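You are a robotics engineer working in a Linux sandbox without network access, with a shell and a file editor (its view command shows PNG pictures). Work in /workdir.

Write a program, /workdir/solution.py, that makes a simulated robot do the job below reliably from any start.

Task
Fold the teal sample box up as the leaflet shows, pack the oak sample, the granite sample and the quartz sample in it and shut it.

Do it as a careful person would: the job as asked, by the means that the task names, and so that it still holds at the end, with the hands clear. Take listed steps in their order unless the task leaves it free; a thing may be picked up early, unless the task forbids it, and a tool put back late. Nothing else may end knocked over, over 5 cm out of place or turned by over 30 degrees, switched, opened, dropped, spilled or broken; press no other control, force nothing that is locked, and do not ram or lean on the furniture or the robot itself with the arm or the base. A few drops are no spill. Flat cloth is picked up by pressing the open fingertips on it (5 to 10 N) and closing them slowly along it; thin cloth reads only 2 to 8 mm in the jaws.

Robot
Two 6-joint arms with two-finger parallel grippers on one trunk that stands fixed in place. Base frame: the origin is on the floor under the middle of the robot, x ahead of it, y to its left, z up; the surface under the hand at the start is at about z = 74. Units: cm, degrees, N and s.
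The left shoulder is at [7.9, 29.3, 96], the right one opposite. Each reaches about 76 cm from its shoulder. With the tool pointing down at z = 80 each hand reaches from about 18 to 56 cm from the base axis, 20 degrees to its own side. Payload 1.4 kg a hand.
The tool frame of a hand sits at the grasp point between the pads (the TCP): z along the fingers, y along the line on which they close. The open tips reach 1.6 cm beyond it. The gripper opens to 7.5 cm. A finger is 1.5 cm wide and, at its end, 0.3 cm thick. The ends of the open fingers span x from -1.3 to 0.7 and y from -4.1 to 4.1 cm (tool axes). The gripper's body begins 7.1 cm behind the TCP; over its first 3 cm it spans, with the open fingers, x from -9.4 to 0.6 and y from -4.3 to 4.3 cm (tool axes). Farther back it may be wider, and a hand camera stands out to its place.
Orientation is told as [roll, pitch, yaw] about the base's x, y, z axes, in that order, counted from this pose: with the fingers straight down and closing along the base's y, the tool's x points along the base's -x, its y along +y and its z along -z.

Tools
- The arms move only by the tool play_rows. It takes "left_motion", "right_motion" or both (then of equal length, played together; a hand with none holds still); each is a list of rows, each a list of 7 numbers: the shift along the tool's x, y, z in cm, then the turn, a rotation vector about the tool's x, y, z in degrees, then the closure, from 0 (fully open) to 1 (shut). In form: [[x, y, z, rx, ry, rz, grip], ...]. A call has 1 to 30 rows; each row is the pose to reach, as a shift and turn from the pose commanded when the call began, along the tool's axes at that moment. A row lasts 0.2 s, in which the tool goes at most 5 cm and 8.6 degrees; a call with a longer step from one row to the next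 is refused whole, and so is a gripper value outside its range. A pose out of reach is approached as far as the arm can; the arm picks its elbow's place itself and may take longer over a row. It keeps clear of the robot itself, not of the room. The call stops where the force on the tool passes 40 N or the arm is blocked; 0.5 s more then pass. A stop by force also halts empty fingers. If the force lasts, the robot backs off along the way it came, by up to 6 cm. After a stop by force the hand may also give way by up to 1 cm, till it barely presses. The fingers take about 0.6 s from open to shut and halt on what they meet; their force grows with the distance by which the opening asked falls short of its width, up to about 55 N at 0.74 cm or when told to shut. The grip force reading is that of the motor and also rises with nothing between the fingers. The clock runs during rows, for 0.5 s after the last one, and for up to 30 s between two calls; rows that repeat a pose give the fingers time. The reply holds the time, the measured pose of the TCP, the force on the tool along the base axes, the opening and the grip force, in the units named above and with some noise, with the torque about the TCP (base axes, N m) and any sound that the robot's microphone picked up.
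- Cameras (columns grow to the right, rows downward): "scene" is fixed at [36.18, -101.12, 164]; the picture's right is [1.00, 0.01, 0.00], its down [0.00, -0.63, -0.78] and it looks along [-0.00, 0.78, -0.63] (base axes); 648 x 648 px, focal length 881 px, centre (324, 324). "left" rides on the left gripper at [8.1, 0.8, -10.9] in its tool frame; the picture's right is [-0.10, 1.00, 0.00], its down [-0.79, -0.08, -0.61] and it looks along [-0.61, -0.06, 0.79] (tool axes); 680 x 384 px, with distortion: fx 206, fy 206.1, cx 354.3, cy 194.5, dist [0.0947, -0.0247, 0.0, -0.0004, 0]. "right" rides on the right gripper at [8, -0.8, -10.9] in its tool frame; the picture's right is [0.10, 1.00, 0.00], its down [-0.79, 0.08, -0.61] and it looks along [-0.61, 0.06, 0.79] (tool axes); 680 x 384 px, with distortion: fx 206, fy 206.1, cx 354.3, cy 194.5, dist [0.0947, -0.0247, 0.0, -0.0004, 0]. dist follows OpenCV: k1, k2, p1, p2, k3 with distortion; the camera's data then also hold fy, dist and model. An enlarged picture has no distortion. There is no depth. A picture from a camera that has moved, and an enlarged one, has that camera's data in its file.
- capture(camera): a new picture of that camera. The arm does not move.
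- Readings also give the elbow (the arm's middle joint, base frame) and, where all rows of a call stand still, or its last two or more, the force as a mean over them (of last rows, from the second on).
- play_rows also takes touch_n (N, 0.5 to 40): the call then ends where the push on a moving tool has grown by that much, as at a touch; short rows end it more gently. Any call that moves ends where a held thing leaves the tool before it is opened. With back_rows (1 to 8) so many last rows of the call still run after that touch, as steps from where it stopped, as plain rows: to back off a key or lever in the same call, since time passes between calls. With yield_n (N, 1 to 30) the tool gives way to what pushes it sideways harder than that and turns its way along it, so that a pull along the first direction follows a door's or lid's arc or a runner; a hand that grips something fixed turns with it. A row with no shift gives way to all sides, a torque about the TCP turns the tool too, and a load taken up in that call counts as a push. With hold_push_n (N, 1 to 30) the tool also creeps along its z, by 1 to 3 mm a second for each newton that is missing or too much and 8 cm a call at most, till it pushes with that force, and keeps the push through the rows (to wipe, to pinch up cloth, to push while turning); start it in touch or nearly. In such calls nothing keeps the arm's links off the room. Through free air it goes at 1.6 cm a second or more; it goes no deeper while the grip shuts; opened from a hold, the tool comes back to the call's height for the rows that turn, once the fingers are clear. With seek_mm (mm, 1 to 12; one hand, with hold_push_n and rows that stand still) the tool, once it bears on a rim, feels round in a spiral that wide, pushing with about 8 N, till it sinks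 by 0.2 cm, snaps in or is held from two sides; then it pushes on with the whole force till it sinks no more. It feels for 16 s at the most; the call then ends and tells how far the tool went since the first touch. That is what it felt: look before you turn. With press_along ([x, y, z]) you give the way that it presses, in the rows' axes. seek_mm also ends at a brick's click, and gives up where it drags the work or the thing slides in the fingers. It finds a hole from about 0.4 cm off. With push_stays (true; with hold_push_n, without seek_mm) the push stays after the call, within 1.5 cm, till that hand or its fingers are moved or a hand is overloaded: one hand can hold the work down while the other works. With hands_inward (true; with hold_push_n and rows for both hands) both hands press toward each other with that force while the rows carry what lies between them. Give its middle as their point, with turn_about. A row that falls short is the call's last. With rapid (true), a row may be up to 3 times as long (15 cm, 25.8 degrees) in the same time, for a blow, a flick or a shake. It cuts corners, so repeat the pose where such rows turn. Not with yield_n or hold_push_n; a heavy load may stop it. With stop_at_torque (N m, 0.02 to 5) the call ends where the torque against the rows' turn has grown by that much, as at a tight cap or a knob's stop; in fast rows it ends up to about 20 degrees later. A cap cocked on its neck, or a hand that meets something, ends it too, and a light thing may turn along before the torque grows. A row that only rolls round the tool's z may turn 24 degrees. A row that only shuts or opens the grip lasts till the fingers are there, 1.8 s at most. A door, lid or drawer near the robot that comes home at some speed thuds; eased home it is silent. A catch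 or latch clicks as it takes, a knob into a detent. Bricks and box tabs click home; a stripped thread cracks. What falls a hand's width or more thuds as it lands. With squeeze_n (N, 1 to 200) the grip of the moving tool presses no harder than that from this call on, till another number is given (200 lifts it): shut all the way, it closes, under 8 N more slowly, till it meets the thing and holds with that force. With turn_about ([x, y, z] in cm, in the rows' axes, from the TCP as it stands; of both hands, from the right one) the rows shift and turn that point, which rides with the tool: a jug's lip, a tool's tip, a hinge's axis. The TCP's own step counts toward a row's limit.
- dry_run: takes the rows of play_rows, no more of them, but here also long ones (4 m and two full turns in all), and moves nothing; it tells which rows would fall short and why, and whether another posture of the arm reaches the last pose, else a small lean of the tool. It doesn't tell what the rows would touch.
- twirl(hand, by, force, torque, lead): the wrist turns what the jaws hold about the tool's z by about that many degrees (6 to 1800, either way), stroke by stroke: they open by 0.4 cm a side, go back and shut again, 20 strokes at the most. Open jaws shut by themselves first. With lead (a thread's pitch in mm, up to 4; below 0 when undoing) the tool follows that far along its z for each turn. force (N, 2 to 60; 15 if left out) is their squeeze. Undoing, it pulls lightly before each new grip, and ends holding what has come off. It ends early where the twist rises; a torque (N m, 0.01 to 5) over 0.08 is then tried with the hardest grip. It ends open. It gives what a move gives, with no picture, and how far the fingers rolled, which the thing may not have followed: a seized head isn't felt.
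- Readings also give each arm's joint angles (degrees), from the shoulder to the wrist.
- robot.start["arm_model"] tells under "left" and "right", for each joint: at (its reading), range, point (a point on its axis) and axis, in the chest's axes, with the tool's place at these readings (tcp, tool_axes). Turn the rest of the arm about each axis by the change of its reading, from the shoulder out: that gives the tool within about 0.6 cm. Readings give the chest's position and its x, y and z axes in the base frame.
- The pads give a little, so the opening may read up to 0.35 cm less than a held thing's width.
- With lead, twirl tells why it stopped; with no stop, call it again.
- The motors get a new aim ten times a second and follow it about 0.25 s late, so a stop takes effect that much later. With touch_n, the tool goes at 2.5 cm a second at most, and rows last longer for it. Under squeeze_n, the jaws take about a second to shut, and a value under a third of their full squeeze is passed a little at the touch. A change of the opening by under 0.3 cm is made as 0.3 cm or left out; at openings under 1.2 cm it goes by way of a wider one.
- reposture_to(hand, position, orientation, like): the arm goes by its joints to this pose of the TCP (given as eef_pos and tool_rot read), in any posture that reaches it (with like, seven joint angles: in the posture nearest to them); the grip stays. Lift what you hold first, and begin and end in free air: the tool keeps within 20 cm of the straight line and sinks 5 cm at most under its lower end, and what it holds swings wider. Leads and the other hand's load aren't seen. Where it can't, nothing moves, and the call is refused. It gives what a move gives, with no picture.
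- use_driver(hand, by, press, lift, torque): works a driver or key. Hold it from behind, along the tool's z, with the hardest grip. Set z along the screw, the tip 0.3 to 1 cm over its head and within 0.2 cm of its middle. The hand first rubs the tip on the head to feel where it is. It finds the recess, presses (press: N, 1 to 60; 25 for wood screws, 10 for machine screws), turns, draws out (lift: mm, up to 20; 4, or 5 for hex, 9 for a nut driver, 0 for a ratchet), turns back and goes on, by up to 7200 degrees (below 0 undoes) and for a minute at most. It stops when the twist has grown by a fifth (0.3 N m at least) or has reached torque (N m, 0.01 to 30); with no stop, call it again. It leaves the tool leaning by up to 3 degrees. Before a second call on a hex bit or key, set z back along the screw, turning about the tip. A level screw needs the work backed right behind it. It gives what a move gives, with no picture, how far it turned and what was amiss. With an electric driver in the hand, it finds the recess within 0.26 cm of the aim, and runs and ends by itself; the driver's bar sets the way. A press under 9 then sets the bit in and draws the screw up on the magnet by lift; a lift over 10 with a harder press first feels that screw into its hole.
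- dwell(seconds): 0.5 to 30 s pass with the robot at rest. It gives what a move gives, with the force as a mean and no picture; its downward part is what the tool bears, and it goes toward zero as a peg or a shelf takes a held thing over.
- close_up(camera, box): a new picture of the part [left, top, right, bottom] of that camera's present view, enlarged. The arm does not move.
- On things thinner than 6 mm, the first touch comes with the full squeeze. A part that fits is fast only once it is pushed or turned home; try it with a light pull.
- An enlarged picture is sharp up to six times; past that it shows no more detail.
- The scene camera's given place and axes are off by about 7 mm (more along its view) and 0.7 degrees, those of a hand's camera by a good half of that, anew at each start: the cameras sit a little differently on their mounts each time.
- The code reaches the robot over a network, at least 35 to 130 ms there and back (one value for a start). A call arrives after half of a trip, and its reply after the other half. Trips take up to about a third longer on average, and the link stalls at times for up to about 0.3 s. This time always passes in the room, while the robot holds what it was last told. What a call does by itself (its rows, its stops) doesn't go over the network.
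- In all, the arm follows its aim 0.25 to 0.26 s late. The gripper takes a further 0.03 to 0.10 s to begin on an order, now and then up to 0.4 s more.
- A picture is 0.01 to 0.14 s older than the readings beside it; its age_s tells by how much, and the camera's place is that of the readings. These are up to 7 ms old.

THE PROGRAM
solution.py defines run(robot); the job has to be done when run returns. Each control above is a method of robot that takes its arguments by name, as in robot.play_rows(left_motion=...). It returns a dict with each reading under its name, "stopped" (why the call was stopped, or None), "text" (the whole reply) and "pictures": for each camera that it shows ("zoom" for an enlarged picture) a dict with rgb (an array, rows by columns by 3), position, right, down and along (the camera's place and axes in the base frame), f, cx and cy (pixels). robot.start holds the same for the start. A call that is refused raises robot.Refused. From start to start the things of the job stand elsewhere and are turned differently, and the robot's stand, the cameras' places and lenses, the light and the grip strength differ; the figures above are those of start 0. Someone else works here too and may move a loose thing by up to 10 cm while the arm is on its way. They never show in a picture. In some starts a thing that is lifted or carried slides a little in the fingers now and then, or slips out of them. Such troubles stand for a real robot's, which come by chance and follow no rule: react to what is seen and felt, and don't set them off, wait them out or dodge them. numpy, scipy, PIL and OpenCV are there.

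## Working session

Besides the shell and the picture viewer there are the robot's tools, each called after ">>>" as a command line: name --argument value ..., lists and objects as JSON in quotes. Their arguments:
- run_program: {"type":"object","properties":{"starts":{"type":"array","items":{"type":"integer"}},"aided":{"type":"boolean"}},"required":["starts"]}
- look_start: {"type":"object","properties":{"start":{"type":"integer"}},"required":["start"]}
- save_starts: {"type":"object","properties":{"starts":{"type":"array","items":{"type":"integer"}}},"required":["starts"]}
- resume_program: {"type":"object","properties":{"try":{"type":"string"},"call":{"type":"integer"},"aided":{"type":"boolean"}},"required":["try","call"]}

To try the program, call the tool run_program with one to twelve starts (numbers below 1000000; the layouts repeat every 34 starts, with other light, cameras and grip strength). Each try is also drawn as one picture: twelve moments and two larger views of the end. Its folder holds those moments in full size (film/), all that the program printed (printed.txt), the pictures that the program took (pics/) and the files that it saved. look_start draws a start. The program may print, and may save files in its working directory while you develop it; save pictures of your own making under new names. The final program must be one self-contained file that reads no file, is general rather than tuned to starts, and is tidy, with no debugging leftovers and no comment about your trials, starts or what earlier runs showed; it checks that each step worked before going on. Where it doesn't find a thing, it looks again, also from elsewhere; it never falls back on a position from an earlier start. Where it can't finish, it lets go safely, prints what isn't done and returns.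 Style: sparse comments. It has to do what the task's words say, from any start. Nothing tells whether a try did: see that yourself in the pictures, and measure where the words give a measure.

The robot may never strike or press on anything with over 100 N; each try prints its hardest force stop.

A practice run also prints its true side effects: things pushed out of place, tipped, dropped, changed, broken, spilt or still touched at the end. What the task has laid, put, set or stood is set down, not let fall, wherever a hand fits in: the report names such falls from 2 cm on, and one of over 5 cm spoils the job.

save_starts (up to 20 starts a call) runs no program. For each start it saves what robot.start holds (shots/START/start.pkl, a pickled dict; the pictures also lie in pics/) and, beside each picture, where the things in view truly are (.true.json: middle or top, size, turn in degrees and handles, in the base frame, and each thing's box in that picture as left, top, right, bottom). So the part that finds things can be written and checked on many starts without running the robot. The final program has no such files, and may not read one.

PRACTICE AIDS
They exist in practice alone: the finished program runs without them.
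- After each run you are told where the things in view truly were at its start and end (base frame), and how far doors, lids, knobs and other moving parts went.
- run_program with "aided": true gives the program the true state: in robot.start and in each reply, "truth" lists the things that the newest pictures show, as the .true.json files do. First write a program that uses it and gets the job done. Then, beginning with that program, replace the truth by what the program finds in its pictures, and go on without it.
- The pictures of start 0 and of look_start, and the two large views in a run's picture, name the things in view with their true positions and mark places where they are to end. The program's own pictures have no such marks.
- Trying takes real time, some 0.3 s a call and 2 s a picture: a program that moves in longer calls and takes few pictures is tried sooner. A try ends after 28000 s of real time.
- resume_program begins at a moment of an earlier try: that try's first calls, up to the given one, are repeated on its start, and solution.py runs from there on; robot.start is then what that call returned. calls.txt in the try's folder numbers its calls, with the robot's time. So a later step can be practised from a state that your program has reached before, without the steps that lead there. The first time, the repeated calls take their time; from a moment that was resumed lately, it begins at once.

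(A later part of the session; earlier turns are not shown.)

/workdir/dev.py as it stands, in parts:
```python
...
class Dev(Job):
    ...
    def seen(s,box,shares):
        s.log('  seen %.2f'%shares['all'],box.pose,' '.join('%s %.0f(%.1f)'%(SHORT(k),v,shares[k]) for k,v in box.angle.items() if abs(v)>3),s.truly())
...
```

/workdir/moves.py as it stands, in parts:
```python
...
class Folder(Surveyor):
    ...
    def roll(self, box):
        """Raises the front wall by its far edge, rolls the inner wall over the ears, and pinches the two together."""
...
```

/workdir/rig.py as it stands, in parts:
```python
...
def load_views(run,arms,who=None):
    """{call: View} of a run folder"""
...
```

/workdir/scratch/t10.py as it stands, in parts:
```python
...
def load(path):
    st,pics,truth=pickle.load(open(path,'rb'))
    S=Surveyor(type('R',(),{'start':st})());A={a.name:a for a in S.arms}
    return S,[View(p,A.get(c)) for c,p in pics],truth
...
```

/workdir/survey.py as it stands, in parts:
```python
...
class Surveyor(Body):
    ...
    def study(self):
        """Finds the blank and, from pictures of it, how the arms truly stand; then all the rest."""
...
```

>>> run_program --starts '[25,13]' --aided true

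```text
start 25: the program ran to its end; ended at 628 s after 385 calls; force stops 0; side effects: none; picture: runs/064_start25/film.png
truly, at the start (base frame, cm): teal sample box middle [43.9, -6.8, 74.1], turned 176.0 degrees; oak sample middle [32.9, 24.1, 75.0], turned -172.0 degrees; teal sample box inside top [43.9, -6.9, 74.3], turned 176.0 degrees; granite sample middle [25.8, -47.2, 75.0], turned 180.0 degrees; quartz sample middle [39.5, -45.6, 75.0], turned -164.0 degrees; teal sample box right lid wing middle [31.5, -27.1, 74.1], turned to 0.0 degrees (shut 90.0, open 0.0); teal sample box lid flap middle [42.0, -37.1, 74.1], turned to 0.0 degrees (shut 90.0, open 0.0); teal sample box lid middle [42.6, -27.4, 74.1], turned to 0.0 degrees (shut 90.0, open 0.0); teal sample box right back ear middle [31.2, -16.5, 74.1], turned to 0.0 degrees (shut 90.0, open 0.0); teal sample box back wall middle [43.3, -17.4, 74.1], turned to -0.0 degrees (shut 90.0, open 0.0); teal sample box left lid wing middle [53.6, -28.5, 74.1], turned to 0.0 degrees (shut 90.0, open 0.0); teal sample box right side middle [31.8, -6.0, 74.1], turned to 0.0 degrees (shut 90.0, open 0.0); teal sample box inner wall middle [45.0, 9.4, 74.1], turned to 0.0 degrees (shut 90.0, open 0.0); teal sample box right front ear middle [32.6, 4.7, 74.1], turned to -0.0 degrees (shut 90.0, open 0.0); teal sample box wall top middle [44.8, 6.6, 74.1], turned to -0.0 degrees (shut 90.0, open 0.0); teal sample box left back ear middle [55.3, -18.1, 74.1], turned to 0.0 degrees (shut 90.0, open 0.0)
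truly, at the end (base frame, cm): teal sample box middle [45.7, -9.0, 74.2], turned 161.0 degrees; oak sample middle [32.9, 24.1, 75.0], turned -172.0 degrees; teal sample box inside top [45.6, -9.2, 74.3], turned 161.0 degrees; granite sample middle [25.8, -47.2, 75.0], turned 180.0 degrees; quartz sample middle [39.5, -45.6, 75.0], turned -164.0 degrees; teal sample box right lid wing middle [28.4, -25.3, 74.2], turned to 0.0 degrees (shut 90.0, open 0.0); teal sample box lid middle [39.0, -28.6, 74.1], turned to 0.0 degrees (shut 90.0, open 0.0); teal sample box lid flap middle [35.9, -37.7, 74.1], turned to 0.0 degrees (shut 90.0, open 0.0); teal sample box right back ear middle [31.8, -14.6, 76.8], turned to -44.9 degrees (shut 90.0, open 0.0); teal sample box back wall middle [42.2, -19.1, 74.2], turned to 0.0 degrees (shut 90.0, open 0.0); teal sample box left lid wing middle [49.4, -32.5, 74.2], turned to 0.0 degrees (shut 90.0, open 0.0); teal sample box left back ear middle [52.3, -22.3, 76.6], turned to -17.8 degrees (shut 90.0, open 0.0); teal sample box right side middle [36.8, -6.0, 76.6], turned to 96.7 degrees (shut 90.0, open 0.0); teal sample box right front ear middle [40.4, 4.2, 76.6], turned to 1.9 degrees (shut 90.0, open 0.0); teal sample box left side middle [54.9, -12.1, 76.6], turned to 89.0 degrees (shut 90.0, open 0.0); teal sample box inner wall middle [50.9, 6.3, 74.2], turned to 0.4 degrees (shut 90.0, open 0.0)
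truly, parts that move: teal sample box right lid wing turns from 90 (shut) to 0 (open) degrees: 0 at the start, 0 to 0 on the way, 0 at the end; teal sample box lid flap turns from 90 (shut) to 0 (open) degrees: 0 at the start, 0 to 0 on the way, 0 at the end; teal sample box lid turns from 90 (shut) to 0 (open) degrees: 0 at the start, -0.1 to 0 on the way, 0 at the end; teal sample box right back ear turns from 90 (shut) to 0 (open) degrees: 0 at the start, -78.9 to 0 on the way, -44.9 at the end; teal sample box back wall turns from 90 (shut) to 0 (open) degrees: -0 at the start, -0 to 0.6 on the way, 0 at the end; teal sample box left lid wing turns from 90 (shut) to 0 (open) degrees: 0 at the start, 0 to 0 on the way, 0 at the end; teal sample box right side turns from 90 (shut) to 0 (open) degrees: 0 at the start, 0 to 161.4 on the way, 96.7 at the end; teal sample box inner wall turns from 90 (shut) to 0 (open) degrees: 0 at the start, 0 to 1.3 on the way, 0.4 at the end
<study@52> cr-rs=24 sw-rs=98 cr-ls=19 sw-ls=90 <sides@145> tu-rfe=4 tu-rfe=3 tu-rfe=1 tu-rfe=1 tu-rfe=1 tu-rfe=0 tu-rfe=1 tu-rfe=1 tu-rfe=0 tu-rfe=1 tu-rfe=1 tu-rfe=1 FAILED: turning the front ears in

start 13: the program ran to its end; ended at 549 s after 306 calls; force stops 0; side effects: none; picture: runs/064_start13/film.png
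truly, at the start (base frame, cm): teal sample box middle [39.0, -11.9, 74.1], turned 25.0 degrees; oak sample middle [40.9, 43.6, 75.0], turned 87.0 degrees; teal sample box inside top [38.9, -11.7, 74.3], turned 25.0 degrees; granite sample middle [32.7, -35.4, 75.0], turned 109.0 degrees; quartz sample middle [44.0, -39.0, 75.0], turned 43.0 degrees; teal sample box left front ear middle [32.5, -26.7, 74.1], turned to -0.0 degrees (shut 90.0, open 0.0); teal sample box left lid wing middle [20.2, 2.6, 74.1], turned to 0.0 degrees (shut 90.0, open 0.0); teal sample box lid middle [30.4, 7.0, 74.1], turned to -0.0 degrees (shut 90.0, open 0.0); teal sample box back wall middle [34.6, -2.2, 74.1], turned to -0.0 degrees (shut 90.0, open 0.0); teal sample box left back ear middle [23.6, -7.3, 74.1], turned to 0.0 degrees (shut 90.0, open 0.0); teal sample box wall top middle [44.6, -24.1, 74.1], turned to -0.0 degrees (shut 90.0, open 0.0); teal sample box inner wall middle [45.7, -26.6, 74.1], turned to -0.0 degrees (shut 90.0, open 0.0); teal sample box left side middle [28.0, -16.9, 74.1], turned to 0.0 degrees (shut 90.0, open 0.0); teal sample box front wall middle [43.4, -21.6, 74.1], turned to -0.0 degrees (shut 90.0, open 0.0); teal sample box lid flap middle [26.4, 15.7, 74.1], turned to 0.0 degrees (shut 90.0, open 0.0); teal sample box right lid wing middle [40.3, 11.9, 74.1], turned to 0.0 degrees (shut 90.0, open 0.0)
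truly, at the end (base frame, cm): teal sample box middle [38.6, -12.4, 74.2], turned 24.0 degrees; oak sample middle [40.9, 43.6, 75.0], turned 87.0 degrees; teal sample box inside top [38.5, -12.2, 74.3], turned 24.0 degrees; granite sample middle [32.7, -35.5, 75.0], turned 110.0 degrees; quartz sample middle [44.0, -39.0, 75.0], turned 43.0 degrees; teal sample box left front ear middle [33.1, -26.7, 76.3], turned to 0.6 degrees (shut 90.0, open 0.0); teal sample box left side middle [28.6, -16.9, 76.3], turned to 59.4 degrees (shut 90.0, open 0.0); teal sample box wall top middle [44.1, -24.6, 74.2], turned to -0.0 degrees (shut 90.0, open 0.0); teal sample box front wall middle [42.9, -22.1, 74.2], turned to 0.0 degrees (shut 90.0, open 0.0); teal sample box inner wall middle [45.2, -27.1, 74.2], turned to -0.0 degrees (shut 90.0, open 0.0); teal sample box lid flap middle [26.0, 15.3, 74.1], turned to 0.0 degrees (shut 90.0, open 0.0); teal sample box right lid wing middle [39.9, 11.4, 74.2], turned to 0.0 degrees (shut 90.0, open 0.0); teal sample box left back ear middle [24.3, -7.3, 76.3], turned to 0.1 degrees (shut 90.0, open 0.0); teal sample box lid middle [30.0, 6.5, 74.2], turned to -0.0 degrees (shut 90.0, open 0.0); teal sample box right front ear middle [54.0, -17.2, 74.7], turned to 0.0 degrees (shut 90.0, open 0.0); teal sample box back wall middle [34.2, -2.7, 74.2], turned to 0.0 degrees (shut 90.0, open 0.0)
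truly, parts that move: teal sample box left front ear turns from 90 (shut) to 0 (open) degrees: -0 at the start, -0 to 1.4 on the way, 0.6 at the end; teal sample box left lid wing turns from 90 (shut) to 0 (open) degrees: 0 at the start, 0 to 0 on the way, 0 at the end; teal sample box lid turns from 90 (shut) to 0 (open) degrees: -0 at the start, -0 to -0 on the way, -0 at the end; teal sample box back wall turns from 90 (shut) to 0 (open) degrees: -0 at the start, -0 to -0 on the way, 0 at the end; teal sample box left back ear turns from 90 (shut) to 0 (open) degrees: 0 at the start, 0 to 0.1 on the way, 0.1 at the end; teal sample box wall top turns from 90 (shut) to 0 (open) degrees: -0 at the start, -0 to -0 on the way, -0 at the end; teal sample box inner wall turns from 90 (shut) to 0 (open) degrees: -0 at the start, -0 to -0 on the way, -0 at the end; teal sample box left side turns from 90 (shut) to 0 (open) degrees: 0 at the start, 0 to 59.4 on the way, 59.4 at the end
<study@51> cr-rs=12 cr-ls=-1 cr-ls=-1 cr-ls=-0 cr-ls=-0 cr-ls=-0 cr-ls=-1 cr-ls=19 sw-ls=59 sw-ls=59 sw-ls=60 sw-ls=59 FAILED: raising the sides
```

```bash
cd /workdir; grep -v "samples\|raising\|turning" runs/064_start13/log.txt | cut -c1-170 | awk 'NR<=24 || (NR>=46 && NR<=78)'; echo; grep -v "samples\|raising\|turning" runs/064_start25/log.txt | cut -c1-170 | head -48
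```

```text
51 study 0.69 [ 39.1 -11.7  24.5] [ 0.1  0.1 -0.1 -3.3  0.5 -1.1 -1.3  0.3  0.  -0.   0.4  0.8  0.1 -0.7  0.4] [-0.1  0.3  0.2  2.4 -0.2  0.3  1.2  0.1 -0.1  0.2  0.2 -0.
51 CHECKPOINT study
51 > crease right side
54 confirm 0.72 [ 0.   0.1 -0.1]
57     landed r tip [49.6 -7.  74. ] rpy [ -2.   0. -65.] F [-0.4 -0.4  2.8] w 7.50 [ 0.   0.  -0.2]
58     press r tip [49.5 -7.2 73.4] rpy [ -3.  -0. -65.] F [ 1.5  0.5 24.2] w 7.49 [-0.  -0.2 -0.7] [-0.1 -0.2 -1.1] cop -4.0
60     bear r tip [49.5 -7.3 73.3] rpy [ -3.  -0. -66.] F [ 0.8  0.2 27.1] w 7.50 [-0.1 -0.3 -0.8] [-0.1 -0.3 -1.2] cop -3.8
61     clamp r tip [49.4 -7.3 73.3] rpy [ -3.  -0. -66.] F [ 0.   0.1 26.8] w 6.59
62     rolled r tip [47.6 -8.  74.5] rpy [ 33.  -0. -66.] F [ 0.5 -1.  23.3] w 4.14
71   seen 0.74 [ 38.9 -11.8  24.3] rs 12(0.9) TRUE [ 38.9 -11.9  24. ] rs 12
71 > crease left side
74 confirm 0.71 [0.  0.1 0. ]
77     landed r tip [ 29.4 -18.7  74.1] rpy [  2.   5. -65.] F [ 0.2 -2.2  7.2] w 7.50 [-0.   0.  -0.1]
78     press r tip [ 28.8 -19.   73.8] rpy [  0.   5. -66.] F [ 2.6  2.2 22.5] w 7.46 [-0.5 -0.4 -0.6] [-0.6 -0.3 -0.6] cop 2.1
80     bear r tip [ 28.7 -19.   73.6] rpy [ -0.   4. -67.] F [ 0.5 -0.2 25.8] w 7.46 [-0.7 -0.4 -0.7] [-0.7 -0.3 -0.7] cop -1.7
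81     clamp r tip [ 28.7 -19.1  73.6] rpy [  0.   4. -67.] F [-1.  -0.5 26.7] w 6.42
82     rolled r tip [ 31.4 -18.1  74.6] rpy [-34.   2. -70.] F [ 0.5  0.1 26.3] w 2.72
91   seen 0.74 [ 38.8 -11.8  24.3] rs 12(0.9) TRUE [ 38.8 -12.   24. ] rs 12
91 > crease left side
94 confirm 0.73 [0.1 0.1 0. ]
97     landed r tip [ 29.3 -18.7  74.1] rpy [  2.   5. -66.] F [ 0.4 -2.2 10.9] w 7.50 [ 0.  -0.  -0.1]
98     press r tip [ 28.8 -19.2  73.8] rpy [  1.   4. -67.] F [ 3.5  3.1 22.1] w 7.44 [-0.5 -0.5 -0.5] [-0.6 -0.3 -0.6] cop 3.2
100     bear r tip [ 28.5 -19.1  73.5] rpy [ -0.   4. -67.] F [ 0.6  0.7 24.2] w 7.46 [-0.7 -0.5 -0.8] [-0.8 -0.3 -0.8] cop -2.8
101     clamp r tip [ 28.7 -19.2  73.6] rpy [ -0.   4. -67.] F [-0.1  0.1 25.8] w 6.56
158     press r tip [ 28.5 -19.4  73.8] rpy [  1.   4. -66.] F [ 4.1  2.2 21.4] w 7.46 [-0.6 -0.4 -0.5] [-0.6 -0.4 -0.6] cop 3.0
160     bear r tip [ 28.2 -19.3  73.6] rpy [ -0.   4. -66.] F [ 0.2 -0.3 26.9] w 7.46 [-0.8 -0.4 -0.8] [-0.8 -0.3 -0.7] cop -2.2
161     clamp r tip [ 28.4 -19.4  73.5] rpy [ -0.   4. -66.] F [-0.3 -0.2 25.7] w 6.48
162     rolled r tip [ 31.  -18.4  74.8] rpy [-34.   3. -70.] F [-0.2 -0.4 27.5] w 3.31
171   seen 0.74 [ 38.4 -12.1  24.2] rs 12(0.9) iw 3(1.0) TRUE [ 38.4 -12.3  24. ] rs 12
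171 > crease left side
174 confirm 0.71 [ 0.1 -0.  -0. ]
177     landed r tip [ 28.9 -19.1  74. ] rpy [  2.   5. -66.] F [-0.2 -1.2  7.3] w 7.49 [ 0.  -0.1 -0.2]
178     press r tip [ 28.3 -19.3  73.8] rpy [  1.   4. -66.] F [ 3.9  2.9 20.6] w 7.42 [-0.6 -0.4 -0.5] [-0.6 -0.3 -0.6] cop 3.2
180     bear r tip [ 28.1 -19.4  73.5] rpy [ -0.   4. -67.] F [ 0.6  0.6 25.9] w 7.42 [-0.8 -0.4 -0.8] [-0.9 -0.3 -0.8] cop -1.6
181     clamp r tip [ 28.2 -19.3  73.6] rpy [ -0.   4. -67.] F [-0.4 -0.1 25.9] w 6.62
182     rolled r tip [ 32.1 -17.9  73.9] rpy [-30.   2. -70.] F [ 2.  -0.6 23.9] w 0.00
191   seen 0.73 [ 38.5 -12.1  24.3] rs 12(0.9) iw 4(1.0) TRUE [ 38.5 -12.3  24. ] rs 12
191 > crease left side
194 confirm 0.72 [0.1 0.  0. ]
200     landed r tip [ 29.  -19.   74.1] rpy [  2.   5. -66.] F [-0.4 -1.3  6.1] w 7.49 [-0.  -0.  -0.2]
201     press r tip [ 28.4 -19.3  73.8] rpy [  0.   5. -66.] F [ 3.3  2.5 21.6] w 7.47 [-0.6 -0.3 -0.5] [-0.6 -0.3 -0.6] cop 1.9
203     bear r tip [ 28.2 -19.4  73.7] rpy [ -0.   4. -66.] F [ 0.8  1.4 26.4] w 7.46 [-0.8 -0.3 -0.7] [-0.8 -0.3 -0.7] cop -1.1
204     clamp r tip [ 28.3 -19.4  73.6] rpy [ -0.   4. -66.] F [-0.2  0.3 25.2] w 6.50
205     rolled r tip [ 29.3 -19.1  75.5] rpy [-38.   3. -68.] F [-1.4 -1.5 24.6] w 4.94
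206   !! ['stopped in row 3 (right hand): the held thing left the tool; the commanded pose is now the measured one'] stopped in row 3 (right hand): the held thing left th
217   seen 0.72 [ 38.5 -12.2  24.3] ls 19(0.7) rs 13(0.9) iw 3(1.0) TRUE [ 38.5 -12.4  24. ] ls 20 rs 12
217 > sweep left side
220 confirm 0.76 [-0.1 -0.3 -0. ]
224     hold l tip [38.9 -7.4 74.1] rpy [-12.  -8. -29.] F [-0.2  0.5 13.4] w 0.00 [38.7 -7.7 74.3]
227     down r tip [ 24.1 -18.9  74. ] rpy [ -2.   7. -80.] F [-0.2 -3.   9.8] w 0.00 [ 23.8 -18.8  74.2]
228     swept r tip [ 33.9 -16.7  74. ] rpy [ -1.   1. -81.] F [-2.4 -1.1 14.7] w 0.00 [ 33.  -14.6  76. ] [-3.7 -1.7 28.8]
239   seen 0.77 [ 38.5 -12.1  24.4] ls 59(1.0) rs 13(0.8) iw 4(1.0) TRUE [ 38.5 -12.4  24. ] ls 59 rs 12
239 > sweep left side
242 confirm 0.77 [ 0.  -0.2 -0.1]
246     hold l tip [42.2 -5.6 74.1] rpy [   7.  -13. -151.] F [-0.2  0.  13.9] w 0.00 [42.3 -6.  74.3]
249     down r tip [ 25.9 -17.8  77.3] rpy [  0.   0. -80.] F [0.1 0.1 0.7] w 0.00 [ 25.7 -17.9  77.5]
250     swept r tip [ 33.1 -16.3  74. ] rpy [  1.  -5. -81.] F [-2.  -1.1 12.4] w 0.00 [ 33.  -14.6  76. ] [-3.7 -1.7 28.8]

52 study 0.67 [ 44.   -6.2 176.2] [ 0.3  1.  -0.1 -3.   0.7  1.8 -1.   0.6  0.5 -0.6  0.2  0.2 -0.1 -0.  -0.4] [-0.4  0.2  0.9 -0.6 -1.3 -0.4  0.4  0.4  0.3 -0.1 -0.2  0.
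52 CHECKPOINT study
52 > crease right side
55 confirm 0.73 [0.  0.1 0. ]
62     landed r tip [32.3 -7.8 74.2] rpy [-2. -5. 86.] F [-0.6 -1.3  5.3] w 7.49 [-0.1 -0.  -0.1]
63     press r tip [31.8 -8.  73.9] rpy [-1. -5. 86.] F [ 2.8  0.5 25.2] w 7.49 [-0.5 -0.2 -0.4] [-0.5 -0.2 -0.5] cop 0.8
65     bear r tip [31.9 -8.1 73.8] rpy [-1. -5. 86.] F [ 0.6  0.1 27.5] w 7.49 [-0.5 -0.3 -0.5] [-0.5 -0.3 -0.6] cop -2.1
66     clamp r tip [32.1 -8.1 73.8] rpy [-1. -5. 86.] F [-0.7 -0.6 26.6] w 6.69
67     rolled r tip [33.2 -8.1 75.7] rpy [36. -4. 84.] F [-2.5  0.1 26. ] w 5.62
76   seen 0.68 [ 44.1  -6.3 176.1] rs 24(0.2) TRUE [ 44.   -6.8 176. ] rs 21
76 > sweep right side
79 confirm 0.72 [-0.2  0.2  0.1]
83     hold r tip [46.  -6.8 74. ] rpy [ -8.  12. -91.] F [ 0.2  0.2 15.5] w 0.00 [46.1 -6.4 74.3]
87     down l tip [28.1 -5.2 74.3] rpy [  16.  -18. -102.] F [-2.1  1.9  6.6] w 0.00 [28.2 -5.2 74.2]
88     swept l tip [37.5 -4.8 74.7] rpy [  14.  -16. -102.] F [-3.2 -0.6 25.4] w 0.00 [38.1 -5.9 76. ] [-4.   0.3 28.8]
99   seen 0.82 [ 44.1  -6.2 176.2] rs 98(1.0) rfe -46(0.9) rbe -45(0.8) TRUE [ 44.   -6.8 176. ] rs 96 rfe -45 rbe -45
99 > crease left side
102 confirm 0.88 [-0.1  0.2  0.2]
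106     landed r tip [ 55.3 -12.9  74. ] rpy [ -2.   0. -94.] F [-0.3 -0.9  3.6] w 7.49 [ 0.1  0.  -0.2]
107     press r tip [ 55.1 -13.1  73.4] rpy [ -2.  -0. -94.] F [ 1.3  0.2 24.8] w 7.49 [-0.1 -0.2 -0.7] [-0.1 -0.2 -1. ] cop -3.8
109     bear r tip [ 55.  -13.3  73.3] rpy [ -3.  -0. -94.] F [ 2.7 -0.4 26.9] w 7.49 [-0.2 -0.3 -0.8] [-0.2 -0.3 -1.2] cop -3.7
110     clamp r tip [ 54.8 -13.4  73.2] rpy [ -4.  -0. -94.] F [ 0.5 -0.1 27. ] w 6.57
111   !! ['stopped in row 6 (right hand): the arm was blocked (hand on something outside); the commanded pose is now the measured one'] stopped in row 6 (right hand): the
111     rolled r tip [ 54.6 -13.   75.8] rpy [ 36.   2. -94.] F [ 0.5 -0.4  0.4] w 4.52
122   seen 0.80 [ 43.8  -6.1 176.1] ls 19(0.7) rs 97(1.0) rfe -45(0.9) rbe -45(0.9) TRUE [ 43.7  -6.8 176. ] ls 20 rs 96 rfe -45 rbe -45
122 > sweep left side
125 confirm 0.77 [-0.2 -0.1  0. ]
129     hold l tip [37.6 -9.4 74. ] rpy [-13.   7.  59.] F [ 0.2 -0.6 13.5] w 0.00 [37.5 -9.7 74.3]
133     down r tip [ 59.5 -13.3  74. ] rpy [  -3.   16. -101.] F [-0.7 -1.1  3.1] w 0.00 [ 59.5 -13.2  74.2]
134     swept r tip [ 49.5 -13.2  75.1] rpy [  -2.   14. -101.] F [ 5.4  0.8 23.7] w 0.00 [ 49.4 -12.5  76. ] [ 4.  -0.3 28.8]
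145   seen 0.90 [ 43.8  -6.2 175.9] ls 90(1.0) rs 97(1.0) lfe -22(0.9) rfe -46(0.9) lbe -19(0.9) rbe -45(0.9) wt 4(0.8) TRUE [ 43.7  -6.8 176. ] ls 90 rs 96 lfe -22 rfe -
145 CHECKPOINT sides
145 > tuck_ear right front ear
148 confirm 0.91 [-0.3  0.1 -0. ]
152     hold r tip [ 39.6 -13.   74.1] rpy [12.  7. 31.] F [-0.   0.  14.9] w 0.00 [ 39.3 -12.9  74.3]
155     swept l tip [33.2  0.5 75.5] rpy [-1. -4. 56.] F [-2.3  3.   2. ] w 0.00 [38.2 -0.8 76. ] [ 5.1  2.  -0.6]
165   seen 0.91 [ 45.1  -6.9 167.2] ls 90(1.0) rs 96(1.0) lfe -21(0.9) rfe 4(1.0) lbe -19(0.8) rbe -44(0.9) wt 4(0.6) TRUE [ 45.1  -7.5 167. ] ls 89 rs 95 lfe -18 rfe 5 l
165 > tuck_ear right front ear
168 confirm 0.87 [-0.   0.2  0. ]
172     hold r tip [ 39.6 -13.1  74.1] rpy [  7. -13.  -1.] F [ 1.   0.7 14.7] w 0.00 [ 39.7 -12.9  74.3]
175     swept l tip [35.6 -0.4 76.5] rpy [ 6.  5. 36.] F [-1.8  1.7  0.5] w 0.00 [39.8 -0.9 76.1] [ 5.4  1.2 -0.6]
185   seen 0.91 [ 45.4  -7.6 163.8] ls 91(1.0) rs 98(1.0) lfe -13(0.8) lbe -20(0.8) rbe -44(0.9) TRUE [ 45.4  -8.2 164. ] ls 89 rs 97 lfe -11 rfe 4 lbe -18 rbe -45
185 > tuck_ear right front ear
188 confirm 0.89 [-0.   0.1  0.1]
192     hold r tip [ 38.6 -17.2  74. ] rpy [-0. -0. -0.] F [ 0.5  0.2 15. ] w 0.00 [ 38.5 -17.   74.3]
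195     swept l tip [36.6 -0.8 76.5] rpy [ 6.  5. 36.] F [-1.8  1.4  0.3] w 0.00 [40.6 -1.2 76. ] [ 5.4  0.9 -0.7]
205   seen 0.89 [ 45.5  -7.7 163.3] ls 91(0.9) rs 98(1.0) lfe -12(0.7) lbe -20(0.8) rbe -44(0.9) TRUE [ 45.5  -8.3 163. ] ls 89 rs 97 lfe -10 rfe 2 lbe -18 rbe -45
205 > tuck_ear right front ear
```

```bash
cd /workdir
cat > scratch/t13.py <<'E'
import sys;sys.path.insert(0,'/workdir')
from dev import *
np.set_printoptions(precision=2)
for run in sys.argv[1:]:
    n,start,state,truth=pickle.load(open(run+'/study.pkl','rb'));arms=state['arms']
    V=load_views(run,arms)
    for a in arms:
        prev=None;seen=set()
        for n,name,w,x in V.shots:
            if name==a.name and n<52 and tuple(x[0]) not in seen:
                seen.add(tuple(x[0]));v=V[n];print(n,name[0],'order-read',x[0]-v.reading,' order',x[0].round(0),'F',x[1])
E
python scratch/t13.py runs/064_start13 runs/064_start25
```

```text
2 l order-read [ 0.38 -0.44  0.36  0.56  0.21  0.5 ]  order [ 4.  5. 86. 93. -0.  4.] F [ 0.66 -0.15  0.79]
7 l order-read [-0.29  0.56 -0.64 -0.4   0.34 -0.28]  order [ 3. 21. 54. 93.  1.  3.] F [-0.38  0.45 -0.31]
12 l order-read [-0.4   0.79 -1.03 -0.17  0.2  -0.24]  order [ 3. 27. 42. 84.  1.  3.] F [-1.66  0.08 -1.05]
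19 l order-read [-0.09  0.5   0.76 -1.    0.38 -0.41]  order [ -38.   23.  114.   27.   24. -102.] F [0.17 0.32 0.49]
21 l order-read [-0.01  0.58 -0.23  0.24  0.48  0.53]  order [-39.  48.  53.  78.  31. -99.] F [-1.57  0.88 -0.14]
23 l order-read [-0.33 -0.94  0.8  -0.37 -0.53  0.13]  order [-62.  15.  94.  58. -28. -86.] F [ 0.33 -0.92  0.06]
26 l order-read [ 0.2   1.19 -1.3   0.66 -0.38  0.4 ]  order [-51.  63.  33.  83. -32. -19.] F [-1.48  2.08 -0.16]
28 l order-read [ 0.19 -1.    0.26 -0.34  0.44  0.44]  order [-49.  46.  65.  42.   6.  40.] F [ 0.81 -0.89 -0.36]
30 l order-read [-0.48 -0.68  0.19 -0.15 -0.57  0.36]  order [-51.  14. 125.  14. -11. 103.] F [ 0.53 -0.56 -0.49]
32 l order-read [ 0.28  1.06 -0.26  0.69  0.59  0.44]  order [-42.  62.  33.  83.  31. 107.] F [-0.12  0.39  0.12]
4 r order-read [-0.29 -0.47 -0.66  0.57  0.38 -0.4 ]  order [-4.  5. 86. 93.  0. -4.] F [-0.2   0.43 -0.51]
9 r order-read [ 0.24  0.58 -0.39  0.18 -0.37  0.42]  order [-3. 21. 54. 93. -1. -3.] F [-1.3  -0.25 -0.75]
14 r order-read [ 0.05  0.51 -0.26 -0.28 -0.33  0.37]  order [-3. 27. 42. 84. -1. -3.] F [-0.41  0.1  -0.38]
36 r order-read [ 0.15  0.35  0.27 -0.26  0.05 -0.47]  order [ 57.  17. 123.   9.  14. -97.] F [-0.21  0.09  0.72]
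38 r order-read [-0.25 -0.7  -0.36  0.14 -1.09  0.18]  order [ 31.  12. 115.  50. -32. -90.] F [ 0.27  0.15 -0.24]
41 r order-read [-0.03  0.67 -0.53  0.12  0.38 -0.05]  order [ 69.  52.  63.  68.  32. -80.] F [-0.58 -1.33  0.09]
43 r order-read [-0.11  1.05 -0.89  0.48 -0.85  0.47]  order [ 26.  55.  35.  90. -32.  -5.] F [-2.47 -0.91 -0.34]
45 r order-read [ 0.29 -0.46  0.13 -0.07  0.49  0.39]  order [ 60.   3. 109.  48.  28.  85.] F [0.38 0.59 0.35]
47 r order-read [-0.17  1.13 -1.41  1.34 -0.57  0.35]  order [ 46.  61.  32.  88.  15. 106.] F [-1.35 -1.72 -0.47]
49 r order-read [-0.13 -0.6   0.24 -0.04 -0.87  0.41]  order [ 13.  22. 117.  16. -23. 107.] F [ 0.7  -0.08 -0.29]
2 l order-read [-0.19 -0.55 -0.65  0.42  0.07 -0.57]  order [ 4.  5. 86. 93. -0.  4.] F [-0.36  0.06 -1.12]
7 l order-read [-0.34  0.22 -0.09 -0.35  0.3  -0.46]  order [ 3. 21. 54. 93.  1.  3.] F [-0.63  0.08 -0.61]
12 l order-read [-0.19  0.14  0.12 -0.53  0.5  -0.3 ]  order [ 3. 27. 42. 84.  1.  3.] F [-0.95  0.34 -0.37]
19 l order-read [-0.38  0.72  0.36 -0.47 -0.74 -0.67]  order [ -52.   23.  105.   33.  -25. -108.] F [ 0.1  -0.15  0.23]
21 l order-read [ 0.24  0.83 -0.37 -0.42  0.68  0.38]  order [ -40.   38.   89.   33.   24. -105.] F [-1.25  0.64  0.25]
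24 l order-read [-0.08  0.68 -0.45  0.64 -0.62  0.44]  order [-71.  46.  48.  77. -30. -98.] F [-0.71  1.12 -0.06]
26 l order-read [0.05 0.83 0.15 0.39 0.68 0.36]  order [-24.  52.  46.  88.  31. -84.] F [-0.54  0.33  0.29]
29 l order-read [-0.13  0.81 -0.79 -0.5  -0.28  0.67]  order [-53.  57.  43.  69.  29.  93.] F [-0.96  1.4  -0.32]
31 l order-read [-0.24 -0.55 -0.52  0.34 -0.59  0.13]  order [-60.  46.  58.  62. -28.  93.] F [ 0.39 -0.64 -0.16]
33 l order-read [ 0.13 -0.74  0.36 -0.39  0.1   0.33]  order [-59.  24. 113.  17. -15.  94.] F [ 0.11 -0.99 -0.48]
4 r order-read [ 0.23  0.46 -0.56  0.56  0.26  0.39]  order [-4.  5. 86. 93.  0. -4.] F [-1.02  0.   -0.5 ]
9 r order-read [ 0.24  1.02 -1.15  0.24 -0.25  0.52]  order [-3. 21. 54. 93. -1. -3.] F [-1.32  0.   -0.86]
14 r order-read [ 0.16  0.57 -0.42 -0.42 -0.32  0.11]  order [-3. 27. 42. 84. -1. -3.] F [-0.86  0.   -0.84]
37 r order-read [ 0.39  0.44  0.35 -0.13 -0.56 -0.31]  order [  12.   23.  101.   49.  -30. -105.] F [ 0.49 -0.5   0.11]
39 r order-read [ 0.22 -0.79 -0.16  0.25  0.68  0.32]  order [ 59.  19.  99.  61.  34. -91.] F [ 0.22  0.25 -0.29]
41 r order-read [-0.31 -0.44  0.31 -0.49 -0.33  0.5 ]  order [ 49.  10. 127.  12.  11. -74.] F [ 0.2   0.69 -0.53]
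44 r order-read [0.32 0.6  0.03 0.23 0.4  0.4 ]  order [ 62.  60.  47.  91.  28. -53.] F [-0.56 -1.75  0.25]
46 r order-read [-0.07 -1.51  0.97 -1.08 -0.65  0.56]  order [ 20.  55.  51.  81. -30. -12.] F [ 0.22 -0.09  0.04]
48 r order-read [-0.13 -0.78  0.21 -0.28  0.54  0.36]  order [  3.  22. 116.  24. -25.  97.] F [ 1.09 -0.34 -0.55]
50 r order-read [ 0.24 -0.77 -0.33  0.34  0.67  0.36]  order [ 46.  18. 108.  46.  32. 104.] F [ 0.59  0.09 -0.8 ]
```

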